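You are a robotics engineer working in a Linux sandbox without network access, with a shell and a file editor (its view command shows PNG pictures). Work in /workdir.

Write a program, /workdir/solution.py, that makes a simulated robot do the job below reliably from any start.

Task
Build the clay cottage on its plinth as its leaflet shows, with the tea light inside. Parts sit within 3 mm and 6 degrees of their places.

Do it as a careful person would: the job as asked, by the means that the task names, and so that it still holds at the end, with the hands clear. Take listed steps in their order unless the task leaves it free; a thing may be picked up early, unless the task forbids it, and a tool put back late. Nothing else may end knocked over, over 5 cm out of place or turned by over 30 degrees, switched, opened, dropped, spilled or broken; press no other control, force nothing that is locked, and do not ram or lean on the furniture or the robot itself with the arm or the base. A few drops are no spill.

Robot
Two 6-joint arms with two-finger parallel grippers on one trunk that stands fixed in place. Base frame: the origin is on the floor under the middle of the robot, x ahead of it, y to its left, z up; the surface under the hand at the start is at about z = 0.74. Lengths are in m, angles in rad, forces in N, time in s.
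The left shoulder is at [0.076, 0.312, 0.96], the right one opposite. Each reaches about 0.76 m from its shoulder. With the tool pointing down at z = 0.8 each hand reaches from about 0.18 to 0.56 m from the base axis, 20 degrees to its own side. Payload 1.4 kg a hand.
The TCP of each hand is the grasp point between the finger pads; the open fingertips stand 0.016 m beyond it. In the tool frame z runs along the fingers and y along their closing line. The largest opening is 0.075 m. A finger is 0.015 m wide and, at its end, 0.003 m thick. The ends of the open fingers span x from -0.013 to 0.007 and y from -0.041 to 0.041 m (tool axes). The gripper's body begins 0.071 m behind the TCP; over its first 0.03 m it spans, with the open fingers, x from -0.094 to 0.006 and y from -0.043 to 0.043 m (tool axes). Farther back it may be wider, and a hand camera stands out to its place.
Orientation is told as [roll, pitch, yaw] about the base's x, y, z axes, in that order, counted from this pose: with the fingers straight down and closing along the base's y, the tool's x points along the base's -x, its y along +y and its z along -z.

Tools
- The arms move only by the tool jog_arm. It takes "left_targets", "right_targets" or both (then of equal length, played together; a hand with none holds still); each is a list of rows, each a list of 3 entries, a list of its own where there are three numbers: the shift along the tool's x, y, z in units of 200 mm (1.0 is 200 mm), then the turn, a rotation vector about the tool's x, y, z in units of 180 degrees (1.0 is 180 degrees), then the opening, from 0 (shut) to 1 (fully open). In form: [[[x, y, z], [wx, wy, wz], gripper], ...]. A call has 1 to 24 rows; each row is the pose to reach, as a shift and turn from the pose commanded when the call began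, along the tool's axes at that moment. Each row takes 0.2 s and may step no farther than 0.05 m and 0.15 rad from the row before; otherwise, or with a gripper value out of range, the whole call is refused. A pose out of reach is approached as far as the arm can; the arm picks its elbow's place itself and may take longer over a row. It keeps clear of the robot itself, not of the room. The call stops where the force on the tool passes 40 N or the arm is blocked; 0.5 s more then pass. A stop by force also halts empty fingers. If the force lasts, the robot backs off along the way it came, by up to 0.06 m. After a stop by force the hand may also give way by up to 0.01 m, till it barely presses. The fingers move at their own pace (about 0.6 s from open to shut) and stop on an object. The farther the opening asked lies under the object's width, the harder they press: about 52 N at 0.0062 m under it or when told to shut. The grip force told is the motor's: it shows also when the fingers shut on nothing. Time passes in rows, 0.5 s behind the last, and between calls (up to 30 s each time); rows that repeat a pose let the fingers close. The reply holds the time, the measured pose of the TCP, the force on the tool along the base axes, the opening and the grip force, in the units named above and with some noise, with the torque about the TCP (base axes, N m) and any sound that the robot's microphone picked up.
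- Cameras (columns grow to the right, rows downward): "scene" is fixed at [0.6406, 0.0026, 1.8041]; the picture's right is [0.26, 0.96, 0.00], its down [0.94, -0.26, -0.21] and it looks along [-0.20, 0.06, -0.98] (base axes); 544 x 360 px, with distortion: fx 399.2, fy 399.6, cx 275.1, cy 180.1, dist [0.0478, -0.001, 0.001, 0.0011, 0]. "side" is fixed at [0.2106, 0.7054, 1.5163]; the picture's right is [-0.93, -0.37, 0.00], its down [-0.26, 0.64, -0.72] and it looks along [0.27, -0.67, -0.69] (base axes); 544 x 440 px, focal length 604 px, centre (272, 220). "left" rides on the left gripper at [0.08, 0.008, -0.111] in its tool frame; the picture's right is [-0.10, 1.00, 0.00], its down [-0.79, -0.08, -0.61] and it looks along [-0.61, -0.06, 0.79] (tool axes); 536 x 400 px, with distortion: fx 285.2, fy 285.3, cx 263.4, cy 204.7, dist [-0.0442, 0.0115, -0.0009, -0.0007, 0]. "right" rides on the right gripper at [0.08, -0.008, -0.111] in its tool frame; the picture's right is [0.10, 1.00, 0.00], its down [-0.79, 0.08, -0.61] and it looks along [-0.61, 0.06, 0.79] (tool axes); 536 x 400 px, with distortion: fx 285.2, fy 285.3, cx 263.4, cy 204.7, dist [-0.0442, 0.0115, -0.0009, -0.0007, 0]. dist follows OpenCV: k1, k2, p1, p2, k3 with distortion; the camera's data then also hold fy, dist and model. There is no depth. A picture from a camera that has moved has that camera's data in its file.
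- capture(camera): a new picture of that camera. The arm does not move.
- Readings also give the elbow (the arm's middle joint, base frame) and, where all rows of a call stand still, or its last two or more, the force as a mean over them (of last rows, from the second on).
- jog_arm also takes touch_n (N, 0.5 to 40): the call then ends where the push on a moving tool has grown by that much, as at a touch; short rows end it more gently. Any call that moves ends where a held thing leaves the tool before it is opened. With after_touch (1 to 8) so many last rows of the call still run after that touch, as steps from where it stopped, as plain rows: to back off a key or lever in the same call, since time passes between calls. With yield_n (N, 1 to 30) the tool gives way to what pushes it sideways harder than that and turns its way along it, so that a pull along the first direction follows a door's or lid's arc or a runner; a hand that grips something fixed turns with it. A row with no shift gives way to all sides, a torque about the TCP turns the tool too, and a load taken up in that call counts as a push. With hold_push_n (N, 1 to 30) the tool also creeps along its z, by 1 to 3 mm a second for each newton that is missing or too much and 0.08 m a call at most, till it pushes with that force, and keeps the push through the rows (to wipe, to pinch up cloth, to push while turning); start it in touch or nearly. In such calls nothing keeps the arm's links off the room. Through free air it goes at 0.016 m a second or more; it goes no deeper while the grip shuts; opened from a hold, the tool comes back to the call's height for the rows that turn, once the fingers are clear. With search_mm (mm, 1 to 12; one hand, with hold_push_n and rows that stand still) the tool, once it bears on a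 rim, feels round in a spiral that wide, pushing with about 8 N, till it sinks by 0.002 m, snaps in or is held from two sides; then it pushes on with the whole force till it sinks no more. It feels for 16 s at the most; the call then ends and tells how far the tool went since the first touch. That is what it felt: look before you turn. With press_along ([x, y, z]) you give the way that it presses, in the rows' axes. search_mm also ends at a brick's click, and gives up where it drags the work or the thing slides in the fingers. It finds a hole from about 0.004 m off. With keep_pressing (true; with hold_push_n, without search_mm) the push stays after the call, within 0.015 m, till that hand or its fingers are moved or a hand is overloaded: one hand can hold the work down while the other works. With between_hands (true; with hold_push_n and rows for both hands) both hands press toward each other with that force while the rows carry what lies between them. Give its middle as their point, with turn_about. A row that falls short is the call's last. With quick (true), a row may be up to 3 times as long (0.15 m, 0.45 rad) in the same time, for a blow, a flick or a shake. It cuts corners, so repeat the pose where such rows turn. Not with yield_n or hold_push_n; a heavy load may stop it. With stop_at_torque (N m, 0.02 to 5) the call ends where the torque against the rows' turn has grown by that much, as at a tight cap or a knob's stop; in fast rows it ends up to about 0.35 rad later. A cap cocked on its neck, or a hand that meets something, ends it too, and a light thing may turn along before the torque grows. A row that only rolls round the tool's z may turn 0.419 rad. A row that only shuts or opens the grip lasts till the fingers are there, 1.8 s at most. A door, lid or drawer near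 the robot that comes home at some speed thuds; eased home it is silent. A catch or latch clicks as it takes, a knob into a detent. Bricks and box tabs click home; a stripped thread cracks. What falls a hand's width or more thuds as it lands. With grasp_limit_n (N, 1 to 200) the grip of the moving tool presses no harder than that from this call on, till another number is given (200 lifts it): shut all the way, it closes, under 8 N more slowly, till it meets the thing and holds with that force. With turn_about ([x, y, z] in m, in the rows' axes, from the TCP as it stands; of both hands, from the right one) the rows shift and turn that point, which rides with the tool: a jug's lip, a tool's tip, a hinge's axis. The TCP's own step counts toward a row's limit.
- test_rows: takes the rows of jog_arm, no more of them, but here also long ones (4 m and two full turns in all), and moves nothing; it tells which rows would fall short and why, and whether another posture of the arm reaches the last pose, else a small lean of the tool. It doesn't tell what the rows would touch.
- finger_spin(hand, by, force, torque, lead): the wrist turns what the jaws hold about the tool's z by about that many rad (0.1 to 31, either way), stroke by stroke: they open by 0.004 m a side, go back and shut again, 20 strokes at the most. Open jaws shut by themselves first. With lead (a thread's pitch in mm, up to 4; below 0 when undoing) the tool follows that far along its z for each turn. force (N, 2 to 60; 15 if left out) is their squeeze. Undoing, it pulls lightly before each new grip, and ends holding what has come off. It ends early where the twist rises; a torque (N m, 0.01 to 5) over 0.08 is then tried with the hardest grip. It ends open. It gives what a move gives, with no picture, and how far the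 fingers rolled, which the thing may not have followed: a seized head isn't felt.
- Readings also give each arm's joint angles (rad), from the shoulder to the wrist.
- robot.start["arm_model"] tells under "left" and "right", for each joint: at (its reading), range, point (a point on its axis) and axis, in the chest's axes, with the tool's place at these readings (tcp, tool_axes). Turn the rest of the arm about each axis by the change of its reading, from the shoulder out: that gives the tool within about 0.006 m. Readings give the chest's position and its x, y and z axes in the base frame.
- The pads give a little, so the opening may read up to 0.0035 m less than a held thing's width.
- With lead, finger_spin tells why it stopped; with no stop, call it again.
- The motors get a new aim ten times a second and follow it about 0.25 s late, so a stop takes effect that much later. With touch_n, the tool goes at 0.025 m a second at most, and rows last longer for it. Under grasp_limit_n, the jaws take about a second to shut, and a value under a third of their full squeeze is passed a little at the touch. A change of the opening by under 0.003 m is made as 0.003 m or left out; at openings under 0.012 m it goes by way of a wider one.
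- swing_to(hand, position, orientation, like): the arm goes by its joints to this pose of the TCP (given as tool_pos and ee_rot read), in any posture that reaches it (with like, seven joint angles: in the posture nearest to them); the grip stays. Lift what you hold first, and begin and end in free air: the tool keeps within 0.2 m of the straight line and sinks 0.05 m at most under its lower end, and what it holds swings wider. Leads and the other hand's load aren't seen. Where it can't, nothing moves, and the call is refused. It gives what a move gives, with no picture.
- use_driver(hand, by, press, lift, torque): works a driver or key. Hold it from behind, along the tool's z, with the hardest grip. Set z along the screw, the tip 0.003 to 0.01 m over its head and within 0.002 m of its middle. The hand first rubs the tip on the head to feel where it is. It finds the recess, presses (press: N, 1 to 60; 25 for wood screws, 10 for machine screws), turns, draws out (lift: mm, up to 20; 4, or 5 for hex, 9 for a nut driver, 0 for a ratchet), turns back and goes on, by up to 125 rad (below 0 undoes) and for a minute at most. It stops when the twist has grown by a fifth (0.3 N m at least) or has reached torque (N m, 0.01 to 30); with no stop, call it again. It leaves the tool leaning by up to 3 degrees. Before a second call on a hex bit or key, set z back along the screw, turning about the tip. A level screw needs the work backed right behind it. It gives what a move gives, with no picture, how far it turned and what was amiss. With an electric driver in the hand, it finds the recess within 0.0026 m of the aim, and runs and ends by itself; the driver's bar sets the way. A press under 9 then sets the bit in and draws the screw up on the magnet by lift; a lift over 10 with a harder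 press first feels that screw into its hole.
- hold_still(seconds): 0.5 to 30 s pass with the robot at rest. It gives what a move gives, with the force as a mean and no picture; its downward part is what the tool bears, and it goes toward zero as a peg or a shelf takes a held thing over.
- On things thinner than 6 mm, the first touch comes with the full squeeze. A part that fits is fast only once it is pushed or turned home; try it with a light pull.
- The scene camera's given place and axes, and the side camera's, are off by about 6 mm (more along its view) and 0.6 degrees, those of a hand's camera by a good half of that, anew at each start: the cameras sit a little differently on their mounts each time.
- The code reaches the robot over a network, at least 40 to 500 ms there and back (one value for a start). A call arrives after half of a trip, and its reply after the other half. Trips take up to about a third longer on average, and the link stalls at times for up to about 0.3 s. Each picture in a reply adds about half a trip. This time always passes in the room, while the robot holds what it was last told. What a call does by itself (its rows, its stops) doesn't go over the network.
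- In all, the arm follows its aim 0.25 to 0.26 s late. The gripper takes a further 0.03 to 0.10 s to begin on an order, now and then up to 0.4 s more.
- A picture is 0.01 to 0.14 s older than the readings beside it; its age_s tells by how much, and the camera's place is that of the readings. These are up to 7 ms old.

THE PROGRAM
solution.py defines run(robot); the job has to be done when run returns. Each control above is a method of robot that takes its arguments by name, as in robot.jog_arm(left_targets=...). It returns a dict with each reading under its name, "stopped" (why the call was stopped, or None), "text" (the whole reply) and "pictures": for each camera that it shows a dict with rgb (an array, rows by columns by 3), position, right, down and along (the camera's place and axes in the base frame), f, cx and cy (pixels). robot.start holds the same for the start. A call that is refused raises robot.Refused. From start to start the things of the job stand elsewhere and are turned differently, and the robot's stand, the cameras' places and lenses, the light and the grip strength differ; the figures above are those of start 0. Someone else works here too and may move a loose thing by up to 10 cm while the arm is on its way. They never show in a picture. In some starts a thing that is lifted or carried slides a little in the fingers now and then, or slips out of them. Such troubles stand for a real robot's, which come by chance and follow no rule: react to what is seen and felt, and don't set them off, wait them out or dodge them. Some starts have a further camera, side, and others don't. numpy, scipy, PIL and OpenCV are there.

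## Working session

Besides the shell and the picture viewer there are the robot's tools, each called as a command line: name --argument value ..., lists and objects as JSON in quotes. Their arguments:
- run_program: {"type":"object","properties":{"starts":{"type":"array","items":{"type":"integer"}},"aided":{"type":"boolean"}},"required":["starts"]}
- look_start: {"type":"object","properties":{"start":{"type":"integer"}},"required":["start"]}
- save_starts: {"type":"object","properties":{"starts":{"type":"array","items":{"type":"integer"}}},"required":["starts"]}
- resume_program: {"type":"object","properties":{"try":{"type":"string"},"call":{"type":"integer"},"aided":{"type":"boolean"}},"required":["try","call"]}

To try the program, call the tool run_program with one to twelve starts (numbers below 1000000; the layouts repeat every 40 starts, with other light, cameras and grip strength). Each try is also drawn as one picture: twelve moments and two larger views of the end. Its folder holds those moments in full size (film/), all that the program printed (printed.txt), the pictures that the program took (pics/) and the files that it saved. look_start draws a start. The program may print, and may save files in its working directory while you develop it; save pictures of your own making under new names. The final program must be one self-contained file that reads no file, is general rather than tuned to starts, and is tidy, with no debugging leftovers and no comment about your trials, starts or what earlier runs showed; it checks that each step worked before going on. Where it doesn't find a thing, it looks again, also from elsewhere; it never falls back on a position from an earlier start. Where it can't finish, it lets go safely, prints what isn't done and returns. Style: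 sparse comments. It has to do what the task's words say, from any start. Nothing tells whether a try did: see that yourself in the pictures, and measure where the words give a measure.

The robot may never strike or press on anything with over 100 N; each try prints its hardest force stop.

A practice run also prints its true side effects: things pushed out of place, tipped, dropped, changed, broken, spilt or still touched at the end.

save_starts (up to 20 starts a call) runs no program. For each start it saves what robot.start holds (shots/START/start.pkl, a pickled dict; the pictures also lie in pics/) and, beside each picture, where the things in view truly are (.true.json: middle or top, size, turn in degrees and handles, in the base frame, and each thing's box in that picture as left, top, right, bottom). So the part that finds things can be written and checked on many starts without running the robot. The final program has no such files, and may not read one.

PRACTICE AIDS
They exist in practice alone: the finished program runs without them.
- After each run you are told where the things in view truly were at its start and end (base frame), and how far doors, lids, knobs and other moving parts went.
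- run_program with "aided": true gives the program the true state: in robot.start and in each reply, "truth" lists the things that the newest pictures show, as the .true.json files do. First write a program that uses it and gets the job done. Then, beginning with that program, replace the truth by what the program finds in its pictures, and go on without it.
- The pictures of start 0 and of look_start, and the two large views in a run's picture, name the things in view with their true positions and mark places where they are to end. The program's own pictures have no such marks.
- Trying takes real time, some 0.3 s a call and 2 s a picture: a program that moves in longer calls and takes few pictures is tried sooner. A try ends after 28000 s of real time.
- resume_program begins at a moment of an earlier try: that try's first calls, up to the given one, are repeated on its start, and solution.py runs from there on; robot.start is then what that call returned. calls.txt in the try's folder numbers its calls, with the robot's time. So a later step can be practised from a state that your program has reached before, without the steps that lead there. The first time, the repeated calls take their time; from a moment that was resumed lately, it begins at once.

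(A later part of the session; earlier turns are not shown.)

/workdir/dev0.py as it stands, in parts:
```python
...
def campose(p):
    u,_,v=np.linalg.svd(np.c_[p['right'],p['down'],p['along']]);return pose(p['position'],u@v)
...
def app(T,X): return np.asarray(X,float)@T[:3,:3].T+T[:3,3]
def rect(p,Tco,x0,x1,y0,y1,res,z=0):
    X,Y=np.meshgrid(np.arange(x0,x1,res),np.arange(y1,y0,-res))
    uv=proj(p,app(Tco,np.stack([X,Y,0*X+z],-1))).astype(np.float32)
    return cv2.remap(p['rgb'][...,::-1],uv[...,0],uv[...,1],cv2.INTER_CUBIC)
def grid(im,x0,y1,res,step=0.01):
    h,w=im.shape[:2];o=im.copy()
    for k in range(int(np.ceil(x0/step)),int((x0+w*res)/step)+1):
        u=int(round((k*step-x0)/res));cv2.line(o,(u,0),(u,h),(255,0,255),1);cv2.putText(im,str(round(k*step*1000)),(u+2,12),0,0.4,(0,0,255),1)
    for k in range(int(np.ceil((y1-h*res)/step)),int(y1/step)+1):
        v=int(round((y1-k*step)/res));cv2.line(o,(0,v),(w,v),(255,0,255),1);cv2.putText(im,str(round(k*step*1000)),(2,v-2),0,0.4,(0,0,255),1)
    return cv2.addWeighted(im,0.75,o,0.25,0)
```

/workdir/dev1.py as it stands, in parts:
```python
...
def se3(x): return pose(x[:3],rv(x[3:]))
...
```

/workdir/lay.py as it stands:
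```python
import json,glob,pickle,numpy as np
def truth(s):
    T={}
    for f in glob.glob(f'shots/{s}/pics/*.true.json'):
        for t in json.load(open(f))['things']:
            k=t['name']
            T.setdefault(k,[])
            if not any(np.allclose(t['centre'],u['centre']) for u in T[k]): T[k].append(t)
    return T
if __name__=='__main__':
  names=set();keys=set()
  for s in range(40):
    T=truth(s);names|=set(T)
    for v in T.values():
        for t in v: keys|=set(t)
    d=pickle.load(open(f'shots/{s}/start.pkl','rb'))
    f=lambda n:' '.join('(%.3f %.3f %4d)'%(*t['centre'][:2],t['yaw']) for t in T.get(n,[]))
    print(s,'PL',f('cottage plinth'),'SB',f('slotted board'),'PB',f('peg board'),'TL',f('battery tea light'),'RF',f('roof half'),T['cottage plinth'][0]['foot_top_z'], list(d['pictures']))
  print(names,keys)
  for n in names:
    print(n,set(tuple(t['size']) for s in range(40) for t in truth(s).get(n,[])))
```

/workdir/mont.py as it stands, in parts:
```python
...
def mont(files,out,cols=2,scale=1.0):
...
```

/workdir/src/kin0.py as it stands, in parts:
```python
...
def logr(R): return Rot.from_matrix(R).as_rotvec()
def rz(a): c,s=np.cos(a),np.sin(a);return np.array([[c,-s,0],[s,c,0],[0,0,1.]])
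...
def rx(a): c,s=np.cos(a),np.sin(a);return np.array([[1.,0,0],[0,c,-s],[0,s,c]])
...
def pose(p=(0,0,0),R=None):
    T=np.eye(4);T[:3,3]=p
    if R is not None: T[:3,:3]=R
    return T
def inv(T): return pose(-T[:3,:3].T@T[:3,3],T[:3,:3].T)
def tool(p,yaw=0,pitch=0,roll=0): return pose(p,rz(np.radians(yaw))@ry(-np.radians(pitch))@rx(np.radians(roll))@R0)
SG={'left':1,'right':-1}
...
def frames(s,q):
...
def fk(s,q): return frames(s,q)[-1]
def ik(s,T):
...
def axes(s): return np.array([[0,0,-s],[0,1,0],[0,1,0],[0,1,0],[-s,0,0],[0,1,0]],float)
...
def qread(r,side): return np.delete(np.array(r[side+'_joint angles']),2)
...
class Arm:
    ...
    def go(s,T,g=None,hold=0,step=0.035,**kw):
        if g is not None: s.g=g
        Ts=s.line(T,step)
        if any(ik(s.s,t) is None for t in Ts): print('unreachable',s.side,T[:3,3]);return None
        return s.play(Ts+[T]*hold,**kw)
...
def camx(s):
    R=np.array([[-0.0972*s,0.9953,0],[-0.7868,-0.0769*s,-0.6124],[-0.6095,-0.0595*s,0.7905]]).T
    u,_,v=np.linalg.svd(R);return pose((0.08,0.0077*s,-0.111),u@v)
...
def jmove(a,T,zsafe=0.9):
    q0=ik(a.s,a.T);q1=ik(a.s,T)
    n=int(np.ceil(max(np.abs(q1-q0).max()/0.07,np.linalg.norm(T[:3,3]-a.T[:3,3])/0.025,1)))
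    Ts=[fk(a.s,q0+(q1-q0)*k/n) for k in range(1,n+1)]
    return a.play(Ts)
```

View /workdir/v/a.png

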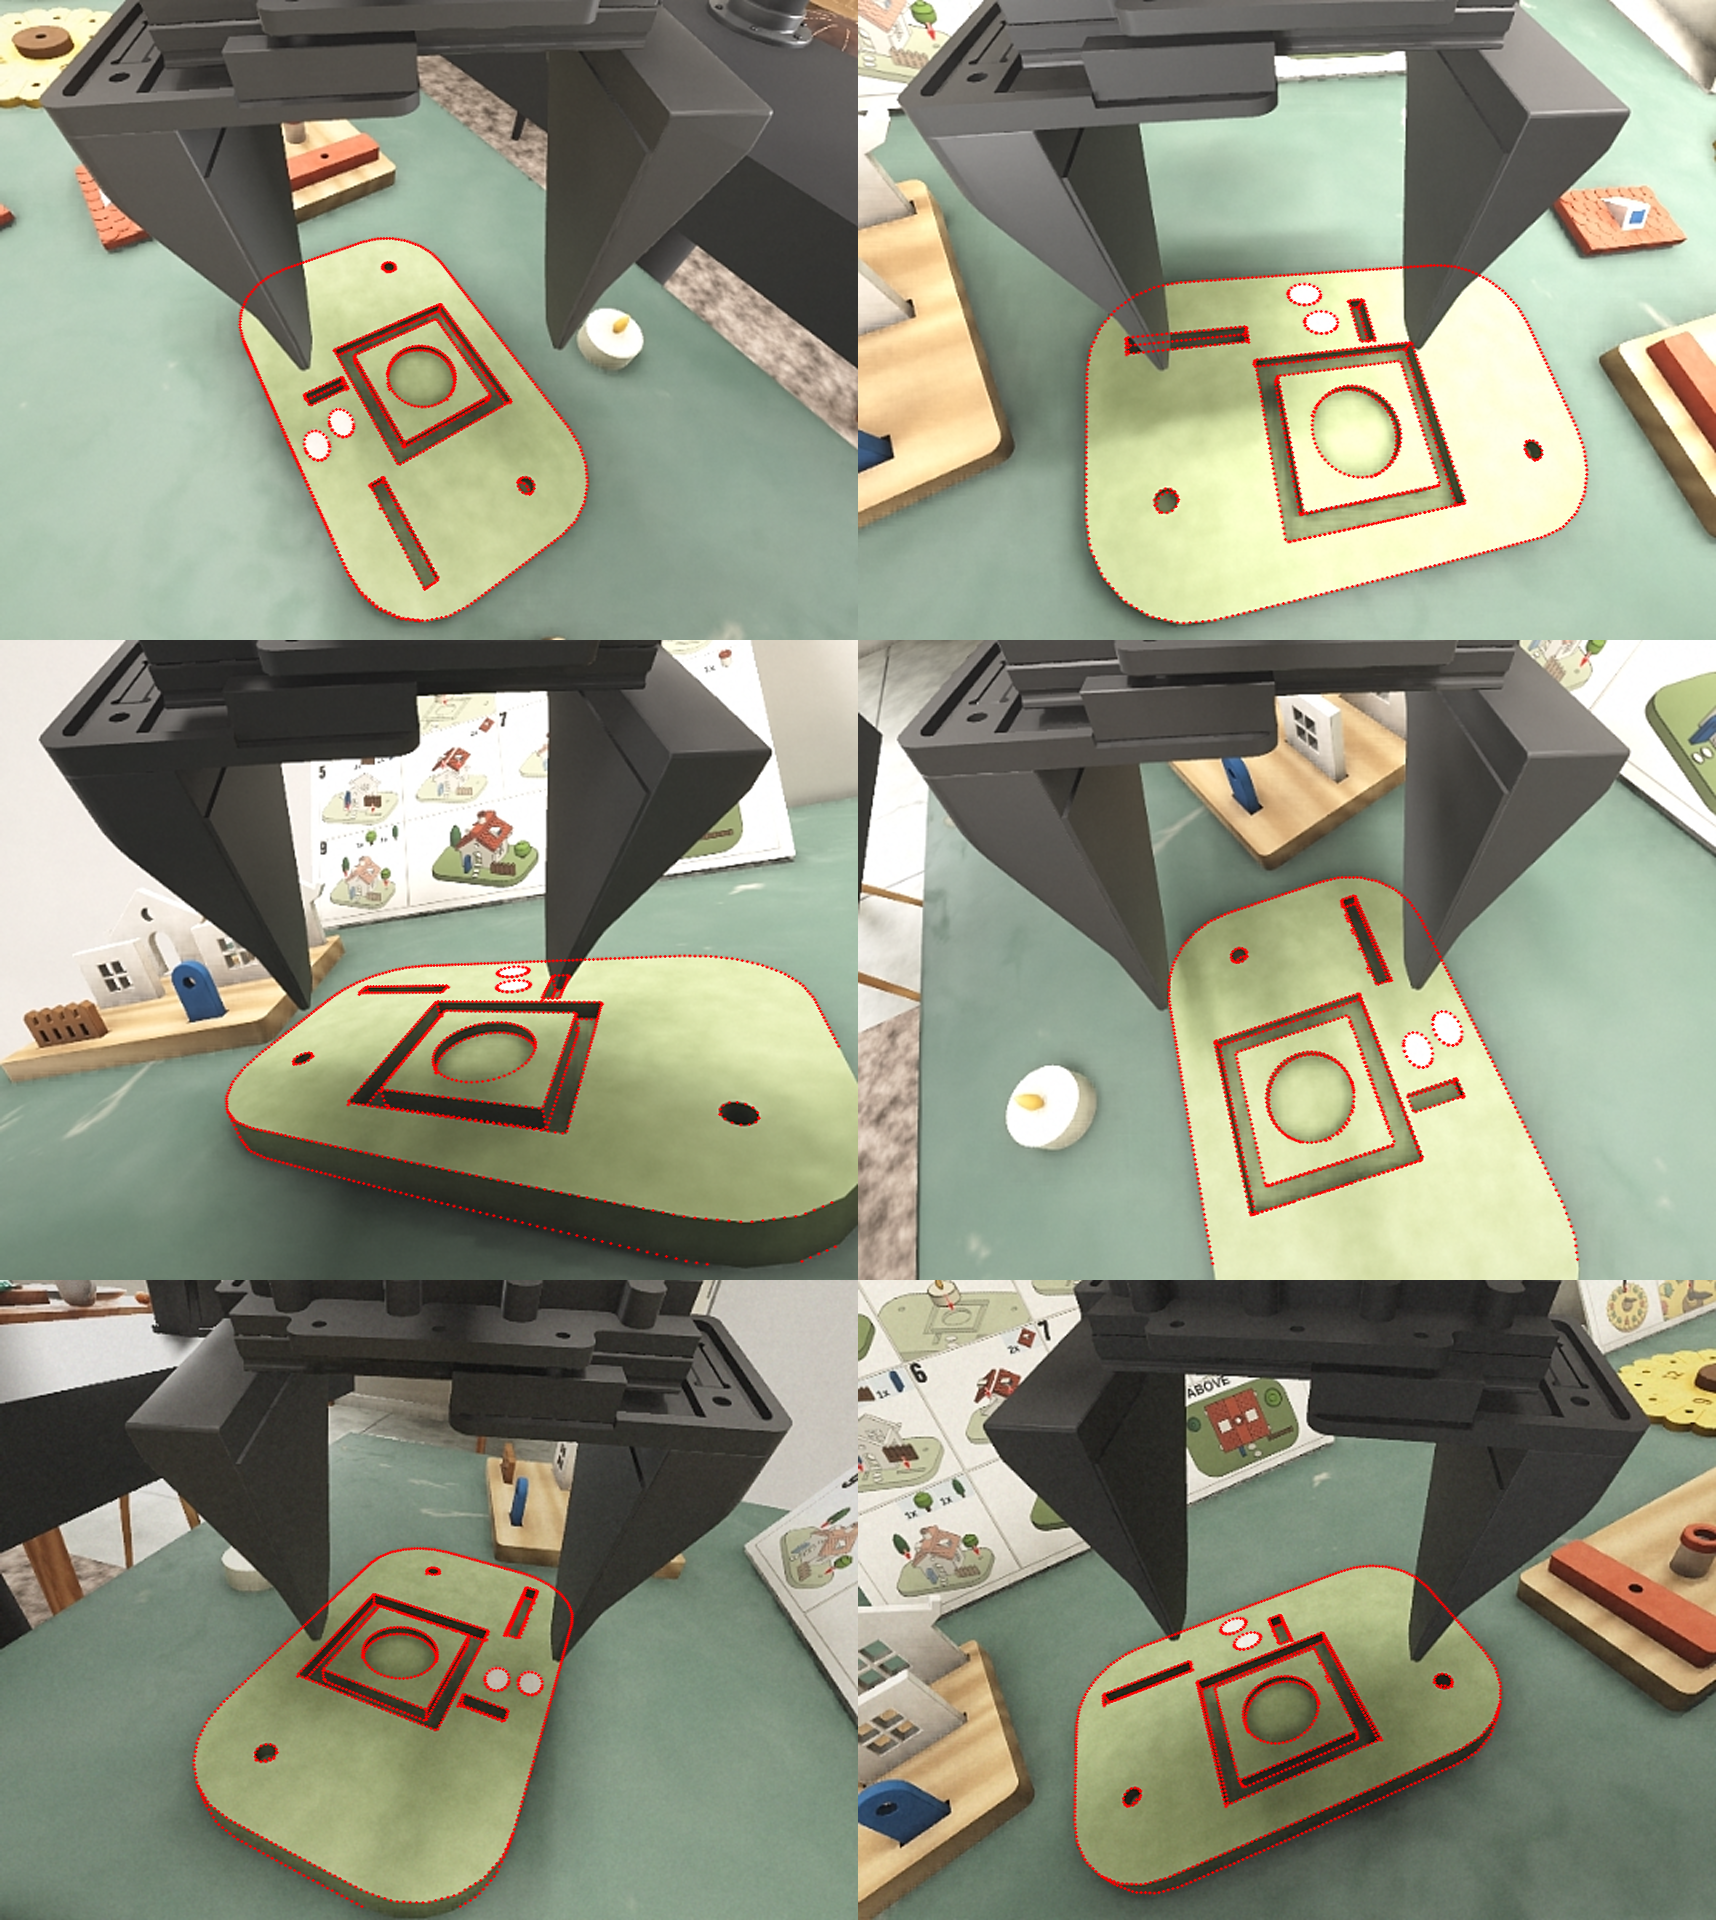

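```bash
cd /workdir
cat > fitkin.py <<'E'
exec(open('/workdir/dev1.py').read())
from scipy.optimize import least_squares
log=pickle.load(open('runs/006_start38/log.pkl','rb'))[:40]
par,Ts=pickle.load(open('plfit.pkl','rb'))
for T in Ts: T[:3,3]*=1.0047
def gtorque(s,q):
    F=frames(s,q);A=axes(s)
    M=[(1,1.3,[0,0,0.13]),(2,1.0,[-0.05,0,0.12]),(3,0.45,[0,0,0.05]),(4,0.4,[0,0,0]),(6,0.75,[-0.04,0,-0.08])]
    t=np.zeros(6)
    for k,m,c in M:
        c=app(F[k],c)
        for j in range(min(k+1,6)): t[j]+=(F[j][:3,:3]@A[j])@np.cross(c-F[j][:3,3],[0,0,-9.81*m])
    return t
for side,idx in (('left',range(24)),('right',range(24,40))):
    s=SG[side];Q=[ik(s,campose(log[i][4])@inv(camx(s))) for i in idx];Q=[q if q is not None else qread(log[i][3],side) for q,i in zip(Q,idx)]
    Qc=[ik(s,log[i][2]) for i in idx]
    G=np.array([gtorque(s,q) for q in Q]);D=np.sign(np.diff(np.array([Q[0]*0]+Q),axis=0))
    print(side,'torque',G.mean(0),G.std(0))
    for name,use in [('offs',[]),('flex',[0]),('sign',[1]),('dir',[2]),('scale',[3]),('flex+sign',[0,1]),('flex+dir',[0,2]),('flex+sign+scale',[0,1,3]),('all',[0,1,2,3])]:
        def res(x,full=False):
            P=pose((0.367+x[0],0.064+x[1],0.754),rz(np.radians(83)+x[2]));r=[]
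            for k,i in enumerate(idx):
                B=[G[k],np.tanh(G[k]/0.05),D[k],Q[k]-np.mean(Q,0)]
                q=Q[k]+x[3:9]+sum(x[15+6*a:21+6*a]*B[u] for a,u in enumerate(use))
                C=fk(s,q)@camx(s)@se3(x[9:15]);Cm=P@inv(Ts[i])
                pt=inv(C)@Cm@[0,0,0.2,1]
                r+=list((pt[:3]-[0,0,0.2])/0.0005)+list(logr(C[:3,:3].T@Cm[:3,:3])/0.003)
            if full: return np.array(r).reshape(-1,6)*([.5]*3+[3]*3)
            return np.r_[r,x[:2]/0.0004,x[2]/0.005,x[3:9]/0.05,x[9:12]/0.003,x[12:15]/0.006,x[15:]/0.02]
        x=least_squares(res,np.zeros(15+6*len(use))).x
        print(name,'rms',res(x,True).std(0).round(2),'off',(x[3:9]*1e3).round(),'cam',(x[9:15]*1e3).round(1),'\n     ',(x[15:]*1e3).round(1))
E
python3 fitkin.py
```

```text
left torque [ 0.      8.5909  4.8314  0.1326  0.0319 -0.0001] [0.     1.5442 0.273  0.3196 0.1383 0.0041]
offs rms [1.46 1.02 1.21 3.38 3.4  3.71] off [-17.   9.  -2.  51.  23.   8.] cam [-0.9 -2.7  6.8  7.3 -1.6 -0.8] 
      []
flex rms [1.   0.87 1.11 4.71 3.05 4.1 ] off [-17.  32. -30.  61.  23.   6.] cam [-0.7 -3.5  7.7  6.4 -1.2 -0.5] 
      [  0.   -1.5   1.6  13.  -19.3   2.5]
sign rms [0.85 0.89 1.22 3.51 2.91 3.21] off [-17.  11. -18.  66.  23.   5.] cam [-0.8 -4.8  8.8  7.3 -1.8 -0.9] 
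      [-0.   1.8 -2.9  7.2 -1.5  6.8]
dir rms [1.2  0.97 1.04 3.25 2.18 3.27] off [-17.  18. -13.  55.  22.   5.] cam [-0.7 -2.6  6.5  7.  -1.7 -0.9] 
      [-3.8 -1.8  0.7 -1.2 -0.5 -0.6]
scale rms [0.88 0.77 0.87 3.41 3.99 4.28] off [-16.  33. -28.  55.  23.   6.] cam [-0.7 -1.1  5.   6.3 -2.2 -1.3] 
      [-31.1 -19.8   3.3  -1.1   3.6   0. ]
flex+sign rms [0.84 0.79 1.12 4.42 3.21 3.78] off [-17.  29. -24.  63.  23.   5.] cam [-0.8 -3.7  7.8  7.2 -1.8 -0.9] 
      [ -0.   -1.6   0.8  -0.4 -17.9   0.3  -0.    4.7  -3.8   5.4  -0.3   5.9]
flex+dir rms [0.75 0.65 0.94 4.37 3.47 2.68] off [-17.  47. -39.  58.  23.   4.] cam [-0.5 -2.5  6.5  5.9 -1.6 -0.9] 
      [  0.   -2.4   2.8  10.1 -18.9   2.9  -4.3   1.    0.5   0.6  -1.8   0. ]
flex+sign+scale rms [0.63 0.81 0.8  3.2  3.79 3.41] off [-16.  14. -56.  64.  23.   5.] cam [-0.7 -2.2  6.1  6.6 -2.5 -1.5] 
      [ -0.    1.8   6.4 -22.6  -2.8  -0.    0.    2.3  -8.9   4.    1.1  -0.  -28.5 -21.4  10.2 -12.2   3.8   0.3]
all rms [0.44 0.63 0.73 3.21 3.89 2.33] off [-16.  12. -57.  66.  23.   5.] cam [-0.6 -2.4  6.2  6.5 -2.6 -1.6] 
      [  0.    2.1   6.4 -23.4  -7.4   0.    0.    1.9  -9.1   4.2   1.1   0.4  -2.7  -0.1  -0.5  -0.4  -0.5  -1.6 -18.2 -22.3  11.3 -12.5   2.2   0.2]
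right torque [ 0.     10.1607  5.2521  0.354   0.0415 -0.0034] [0.     1.2106 0.114  0.2429 0.162  0.0031]
offs rms [0.7  0.89 0.68 2.22 2.25 2.11] off [ -2.  -3.  16. -10.   9. -26.] cam [ 0.8  0.5 -1.4 -2.1 -3.8 -3.9] 
      []
flex rms [0.65 0.82 0.7  2.25 2.22 1.97] off [ -2. -17.   8.  -8.   8. -26.] cam [ 0.8 -0.5 -0.6 -2.8 -3.9 -4. ] 
      [0.  1.  1.3 6.3 3.4 1.4]
sign rms [0.66 0.9  0.67 2.24 2.28 2.  ] off [ -2.  -2.  13. -11.   9. -25.] cam [ 0.8  0.6 -1.5 -1.6 -3.8 -3.9] 
      [ 0.  -0.4  2.   1.3 -0.9  7.2]
dir rms [0.17 0.67 0.47 1.8  1.44 1.07] off [ -0.  -2.  15. -11.  10. -23.] cam [ 0.9  1.1 -1.5 -2.8 -3.9 -4. ] 
      [-3.1 -0.3 -0.9 -0.6 -2.2  0.6]
scale rms [0.58 0.82 0.61 2.18 2.25 1.79] off [ -2.   0.  13. -11.   9. -25.] cam [ 0.7  0.6 -2.6 -3.4 -4.  -4. ] 
      [-18.5  -2.2  -4.1  -4.2  -5.5  -3. ]
flex+sign rms [0.63 0.82 0.69 2.17 2.3  1.9 ] off [ -2. -13.  14.  -9.   9. -25.] cam [ 0.8 -0.4 -0.7 -2.4 -3.9 -4. ] 
      [-0.   0.9 -0.1  3.8  7.8  0.4 -0.  -2.1  2.2  1.3 -1.3  7.2]
flex+dir rms [0.16 0.6  0.46 1.7  1.32 0.87] off [ -1. -15.  32.  -8.  10. -23.] cam [ 0.9 -0.1 -0.5 -4.  -3.9 -4. ] 
      [ 0.   1.  -3.4  5.   7.6 -0.5 -2.9 -1.  -1.1 -0.8 -2.   0.4]
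flex+sign+scale rms [0.53 0.76 0.59 1.99 1.97 1.88] off [ -2. -39.  -2.  -3.   9. -24.] cam [ 0.7 -0.5 -1.8 -4.1 -3.7 -3.7] 
      [ -0.    4.3   2.2 -10.6   6.1  -0.3  -0.   -6.2  -0.3   2.   -0.9  -5.1 -18.2 -22.4   2.  -10.3  -6.9  -3. ]
all rms [0.17 0.51 0.38 1.47 1.27 1.13] off [ -0. -43.  28.  -4.  10. -23.] cam [ 0.9 -0.4 -0.7 -5.2 -3.5 -3.6] 
      [  0.    4.6  -4.1  -3.    1.3  -0.3   0.   -6.9   4.5   1.4   1.5  -6.8  -2.8  -0.8  -1.   -0.4  -1.7   0.3  -6.3 -21.2   3.   -4.8  -4.   -1. ]
```

```bash
cd /workdir; python3 - <<'E'
from lay import *
D={}
for s in range(40):
    T=truth(s)
    for b,parts in (('slotted board',['doorway gable','window gable','side wall','clay door','clay fence']),('peg board',['roof ridge','chimney','poplar tree','round tree'])):
        if b not in T: continue
        B=T[b][0];a=np.radians(B['yaw']);R=np.array([[np.cos(a),np.sin(a)],[-np.sin(a),np.cos(a)]])
        for n in parts:
            for t in T.get(n,[]):
                d=R@(np.array(t['centre'][:2])-B['centre'][:2])*1000
                D.setdefault(n+(str(int(d[0]>0)) if n=='side wall' else ''),[]).append([*d,t['yaw']-B['yaw'],t['centre'][2],*t['foot_top_z'],t['tilt']])
for k,v in D.items(): print(k,len(v),np.mean(v,0).round(4),np.std(v,0).round(2))
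E
cat > calib0.py <<'E'
exec(open('/workdir/dev1.py').read())
OFF={'left':(np.array([-17,9,-2,51,23,8.])*1e-3,np.array([-0.9,-2.7,6.8,7.3,-1.6,-0.8])*1e-3),'right':(np.array([-2,-3,16,-10,9,-26.])*1e-3,np.array([0.8,0.5,-1.4,-2.1,-3.8,-3.9])*1e-3)}
def truecam(side,p,r=None):
    s=SG[side];q=ik(s,campose(p)@inv(camx(s)))
    if q is None: q=qread(r,side)
    return fk(s,q+OFF[side][0])@camx(s)@se3(OFF[side][1])
E
python3 - <<'E'
exec(open('/workdir/calib0.py').read())
log=pickle.load(open('runs/006_start38/log.pkl','rb'))
B=pose((0.433,0.312,0.755),rz(np.radians(-77)))
ims=[]
for i,y,x in [(50,0.051,0.052),(45,-0.004,-0.052),(50,-0.004,0.052),(45,-0.0585,-0.052),(45,-0.0585,0.052),(48,0.051,0.052)]:
    p=log[i][4];ims.append(grid(rect(p,inv(truecam('left',p,log[i][3]))@B@pose((x,y,0),rx(np.pi/2)),-.06,.06,-.015,.085,0.0002),-.06,.085,0.0002))
mont(ims,'v/a.png',3,1)
E
```

```text
doorway gable 29 [-52.4358  55.0782   0.       0.789    0.746    0.833    0.    ] [0.42 0.65 0.   0.   0.   0.   0.  ]
window gable 29 [52.193  54.9388  0.      0.789   0.746   0.832   0.    ] [0.45 0.45 0.   0.   0.   0.   0.  ]
side wall0 29 [-52.0873   0.0978   0.       0.773    0.746    0.801    0.    ] [0.28 0.56 0.   0.   0.   0.   0.  ]
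side wall1 29 [5.19369e+01 6.10000e-03 0.00000e+00 7.73000e-01 7.46000e-01 8.01000e-01
 0.00000e+00] [0.31 0.42 0.   0.   0.   0.   0.  ]
clay door 29 [ 51.9105 -55.0597   0.       0.768    0.746    0.791    0.    ] [0.56 0.37 0.   0.   0.   0.   0.  ]
clay fence 29 [-52.052  -54.8313   0.       0.763    0.746    0.78     0.    ] [0.53 0.67 0.   0.   0.   0.   0.  ]
roof ridge 33 [-6.69695e+01 -7.70000e-03  0.00000e+00  7.56000e-01  7.46000e-01
  7.67000e-01  0.00000e+00] [0.29 0.46 0.   0.   0.   0.   0.  ]
chimney 33 [-20.0554  -0.0375   0.       0.763    0.747    0.779    0.    ] [0.28 0.43 0.   0.   0.   0.   0.  ]
poplar tree 33 [25.0518 -0.0417  0.      0.78    0.744   0.816   0.    ] [0.28 0.42 0.   0.   0.   0.   0.  ]
round tree 33 [7.00401e+01 3.60000e-03 0.00000e+00 7.66000e-01 7.44000e-01 7.88000e-01
 0.00000e+00] [0.38 0.63 0.   0.   0.   0.   0.  ]
```

View /workdir/v/a.png

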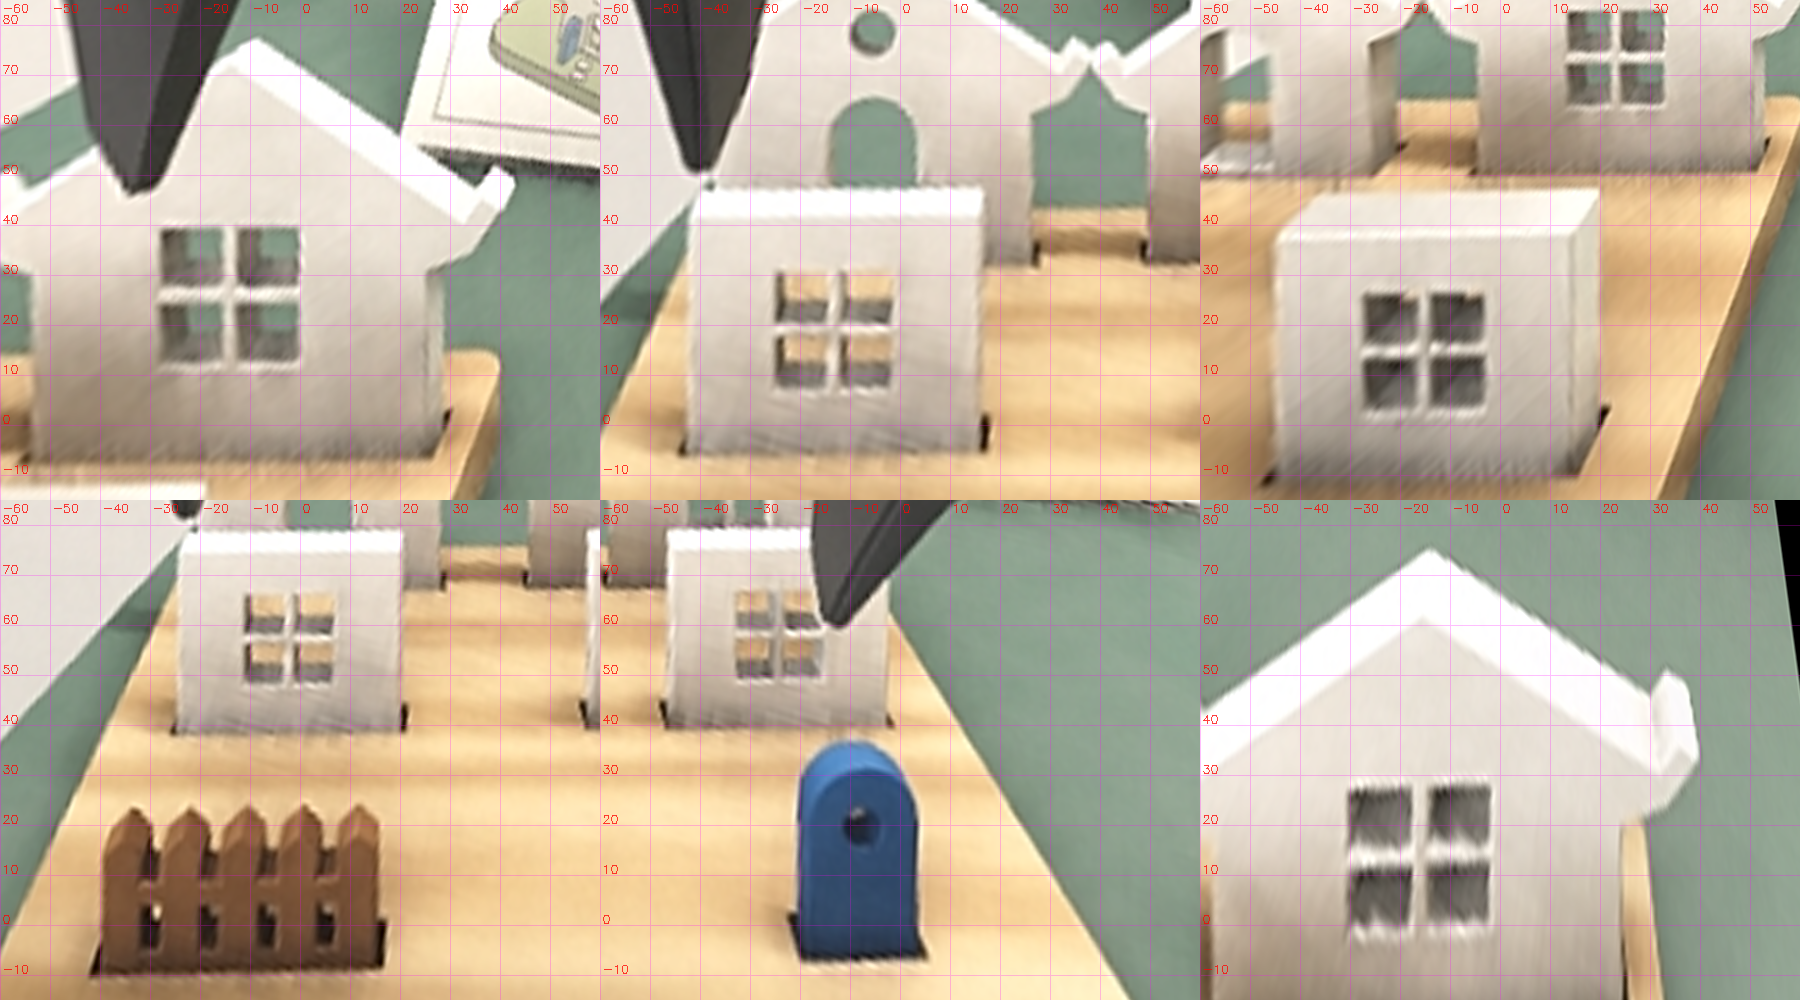

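```bash
cd /workdir
cat > exp/e4.py <<'E'
OFF={'left':np.array([-17,9,-2,51,23,8.])*1e-3,'right':np.array([-2,-3,16,-10,9,-26.])*1e-3}
def run(robot):
    A=Arm(robot,'right');L=Arm(robot,'left')
    log=[]
    def cap(a,tag):
        r=robot.capture(camera=a.side);log.append((tag,a.side,a.T.copy(),{k:v for k,v in a.last.items() if k not in('pictures','truth')},r['pictures'][a.side]))
    def cal(a,T): return fk(a.s,ik(a.s,T)-OFF[a.side])
    def show(a):
        r=a.last;print(r['t'],r[a.side+'_tool_pos'],r[a.side+'_ft_force'],r[a.side+'_grip_width'],r[a.side+'_grip_force'],r['stopped'],[k for k in r['text'].split('\n') if not k.startswith(('left_','right_','chest','t:','left joints','right joints'))])
    jmove(A,tool([0.3,-0.42,0.97],0,10))
    for a in (L,A):
        jmove(a,tool([0.5,0.08*a.s,0.95],-30*a.s,25))
        jmove(a,tool([0.6,0.05*a.s,0.80],-25*a.s,35))
        for g in (1,0.8,0.6,0.4,0.25,0.12,0):
            a.go(a.T,g,hold=2);cap(a,'grip');show(a)
        a.go(a.T,1,hold=2)
        jmove(a,tool([0.5,0.08*a.s,0.95],-30*a.s,25))
        jmove(a,tool([0.3,0.42*a.s,0.97],0,10))
    jmove(L,tool([0.42,0.1,0.95],-15,15))
    for T in (tool([0.42,-0.06,0.86],70,45),tool([0.42,-0.06,0.92],80,45)):
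        jmove(A,T);cap(A,'other');show(A)
    for y in (-60,-100,30,70):
        jmove(L,tool([0.42,0.1,0.95],y,0));cap(A,'other');show(L)
    for c in ('side','scene'): robot.capture(camera=c)
    jmove(A,tool([0.3,-0.42,0.97],0,10))
    P=pose((0.367,0.064,0.754),rz(np.radians(83)))
    c=(P@[0,0.012,0,1])[:3]
    jmove(L,cal(L,tool(c+[0,0,0.08],-7,0)));L.go(L.T,0.064/0.075,hold=1)
    L.go(cal(L,tool(c+[0,0,0.025],-7,0)));cap(L,'pl');show(L)
    L.go(L.T,0,hold=3)
    L.go(cal(L,tool(c+[0,0,0.008],-7,0)),step=0.005);show(L);cap(L,'pl')
    for k in range(1,9):
        L.go(cal(L,tool(c+[0.012*k,0,0.008],-7,0)),step=0.005);show(L)
    cap(L,'pl')
    L.go(cal(L,tool(c+[0.09,0,0.15],-7,0)));show(L)
    jmove(L,tool([0.3,0.30,0.95],0,0))
    L.go(cal(L,tool([0.33,0.29,0.765],0,0)));show(L);cap(L,'sb')
    for k in range(1,6):
        L.go(cal(L,tool([0.33+0.012*k,0.29,0.765],0,0)),step=0.005);show(L)
    cap(L,'sb')
    L.go(cal(L,tool([0.33,0.29,0.765],0,0)));L.go(tool([0.3,0.30,0.95],0,0))
    pickle.dump(log,open('log.pkl','wb'))
E
cat src/kin0.py exp/e4.py > solution.py
```

```text
(no output)
```

run_program --starts '[38]'

```text
start 38: the program ran to its end; ended at 121 s after 84 calls; force stops 0; side effects: none; picture: runs/007_start38/film.png
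truly, at the start (base frame, m): cottage plinth middle [0.367, 0.064, 0.747], turned 83.0 degrees; doorway gable middle [0.474, 0.376, 0.789], turned -77.0 degrees; window gable middle [0.498, 0.274, 0.789], turned -77.0 degrees; side wall middle [0.421, 0.363, 0.773], turned -77.0 degrees; side wall middle [0.444, 0.262, 0.773], turned -77.0 degrees; clay door middle [0.391, 0.249, 0.768], turned -77.0 degrees; clay fence middle [0.367, 0.35, 0.763], turned -77.0 degrees; roof half middle [0.559, -0.204, 0.752], turned 107.0 degrees; roof half middle [0.442, -0.173, 0.752], turned 177.0 degrees; roof ridge middle [0.309, -0.119, 0.756], turned -89.0 degrees; chimney middle [0.309, -0.166, 0.763], turned -89.0 degrees; poplar tree middle [0.31, -0.211, 0.78], turned -89.0 degrees; round tree middle [0.31, -0.256, 0.766], turned -89.0 degrees; battery tea light middle [0.234, 0.114, 0.758], turned 120.0 degrees; peg board middle [0.31, -0.186, 0.747], turned -89.0 degrees; slotted board middle [0.433, 0.312, 0.747], turned -77.0 degrees
truly, at the end (base frame, m): cottage plinth middle [0.425, 0.06, 0.747], turned 87.0 degrees; doorway gable middle [0.487, 0.379, 0.789], turned -74.0 degrees; window gable middle [0.515, 0.278, 0.789], turned -75.0 degrees; side wall middle [0.434, 0.364, 0.773], turned -74.0 degrees; side wall middle [0.462, 0.264, 0.773], turned -75.0 degrees; clay door middle [0.408, 0.249, 0.768], turned -75.0 degrees; clay fence middle [0.381, 0.349, 0.763], turned -74.0 degrees; roof half middle [0.559, -0.204, 0.752], turned 107.0 degrees; roof half middle [0.442, -0.173, 0.752], turned 177.0 degrees; roof ridge middle [0.309, -0.119, 0.756], turned -89.0 degrees; chimney middle [0.309, -0.166, 0.763], turned -89.0 degrees; poplar tree middle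 [0.31, -0.211, 0.78], turned -89.0 degrees; round tree middle [0.31, -0.256, 0.766], turned -89.0 degrees; battery tea light middle [0.234, 0.114, 0.758], turned 120.0 degrees; clock movement middle [0.292, -0.461, 0.774], turned -98.0 degrees; slotted board middle [0.448, 0.314, 0.747], turned -75.0 degrees
10.5 [0.5993, 0.0483, 0.8077] [-0.2, -0.8, 2.5] 0.0749 0.0 None []
12.2 [0.5988, 0.0483, 0.8063] [-0.4, 0.9, 0.5] 0.0599 0.1 None []
13.8 [0.5991, 0.0485, 0.8039] [-1.6, 1.0, 0.0] 0.0449 0.1 None []
15.5 [0.5995, 0.0487, 0.8] [0.4, 0.0, 0.4] 0.03 0.1 None []
17.1 [0.5993, 0.0489, 0.8003] [-1.4, 0.7, -0.8] 0.0189 0.1 None []
18.7 [0.5993, 0.0492, 0.8006] [-1.2, 0.3, -0.1] 0.0099 0.0 None []
20.2 [0.6003, 0.0487, 0.8023] [-0.9, 0.2, -1.3] 0.0 42.6 None []
35.4 [0.5981, -0.0487, 0.8034] [-2.0, -0.9, -0.2] 0.075 0.0 None []
37.1 [0.5985, -0.0487, 0.8038] [-1.9, -0.6, 0.1] 0.0601 0.0 None []
38.7 [0.5993, -0.0482, 0.8031] [0.2, 0.5, 0.0] 0.0449 0.2 None []
40.4 [0.5997, -0.0482, 0.8035] [0.2, -1.5, 0.0] 0.03 0.1 None []
42.0 [0.5996, -0.0479, 0.8026] [0.0, -0.4, 0.1] 0.019 0.1 None []
43.7 [0.5996, -0.0486, 0.8023] [0.8, 0.0, 0.3] 0.0099 0.0 None []
45.3 [0.5998, -0.049, 0.8019] [0.9, -0.2, 0.0] 0.0 42.7 None []
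60.6 [0.4207, -0.0604, 0.8628] [0.2, -0.5, 1.0] 0.075 0.1 None []
62.6 [0.4192, -0.0607, 0.9163] [-0.4, 0.3, -1.5] 0.075 0.0 None []
65.8 [0.4207, 0.1017, 0.9517] [-4.5, 2.4, -2.4] 0.0743 0.0 None []
68.8 [0.4197, 0.1017, 0.9478] [-2.8, 2.2, -0.7] 0.0743 0.1 None []
76.2 [0.4188, 0.0997, 0.9499] [1.4, -0.5, 0.1] 0.0743 0.0 None []
79.1 [0.4192, 0.0985, 0.9483] [1.3, -0.6, 0.5] 0.0743 0.0 None []
89.9 [0.363, 0.0502, 0.7847] [0.4, 0.4, 0.4] 0.0644 0.1 None []
93.4 [0.3612, 0.0491, 0.7665] [-1.1, 0.6, 1.7] 0.0 40.5 None []
94.8 [0.363, 0.051, 0.766] [-2.6, 1.8, 0.2] 0.0 41.3 None []
96.0 [0.3643, 0.0515, 0.7662] [-4.2, -0.3, -0.2] 0.0 40.2 None []
97.3 [0.3668, 0.0524, 0.766] [-6.5, 1.3, 1.1] 0.0 40.6 None []
98.7 [0.3758, 0.0534, 0.768] [-8.4, 2.1, 2.4] 0.0 40.1 None []
100.0 [0.3854, 0.0539, 0.7679] [-7.1, 0.7, 1.6] 0.0 40.7 None []
101.2 [0.4037, 0.0522, 0.7677] [-7.6, 2.9, 2.7] 0.0 41.2 None []
102.4 [0.4115, 0.0517, 0.7679] [-7.3, 1.2, 2.1] 0.0 40.2 None []
103.7 [0.4253, 0.0517, 0.7681] [-5.6, 1.6, 1.8] 0.0 40.5 None []
105.5 [0.4492, 0.0473, 0.9074] [-4.9, 2.9, -0.7] 0.0 40.5 None []
111.6 [0.3454, 0.284, 0.7663] [-0.4, 0.4, 0.9] 0.0 40.6 None []
113.0 [0.355, 0.2823, 0.7663] [-1.1, -0.3, 0.3] 0.0 40.9 None []
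114.3 [0.3561, 0.2821, 0.7659] [-2.1, 0.1, 0.7] 0.0 41.2 None []
115.5 [0.3577, 0.2818, 0.766] [-4.8, 0.3, 1.2] 0.0 40.4 None []
116.8 [0.3584, 0.282, 0.7658] [-5.8, -0.4, 1.8] 0.0 40.8 None []
118.0 [0.3759, 0.2814, 0.7666] [-4.5, 0.1, 2.9] 0.0 40.0 None []
```

```bash
cd /workdir
python3 - <<'E'
exec(open('/workdir/dev1.py').read())
log=pickle.load(open('runs/007_start38/log.pkl','rb'))
g=lambda im:(255*(im/255.)**0.6).astype(np.uint8)
f=lambda i:g(log[i][4]['rgb'][::-1,::-1,::-1])
mont([f(i) for i in (0,3,5,6,7,12,14,15,16,17,18,19)],'v/a.png',3,1.1)
E
```

```text
(no output)
```

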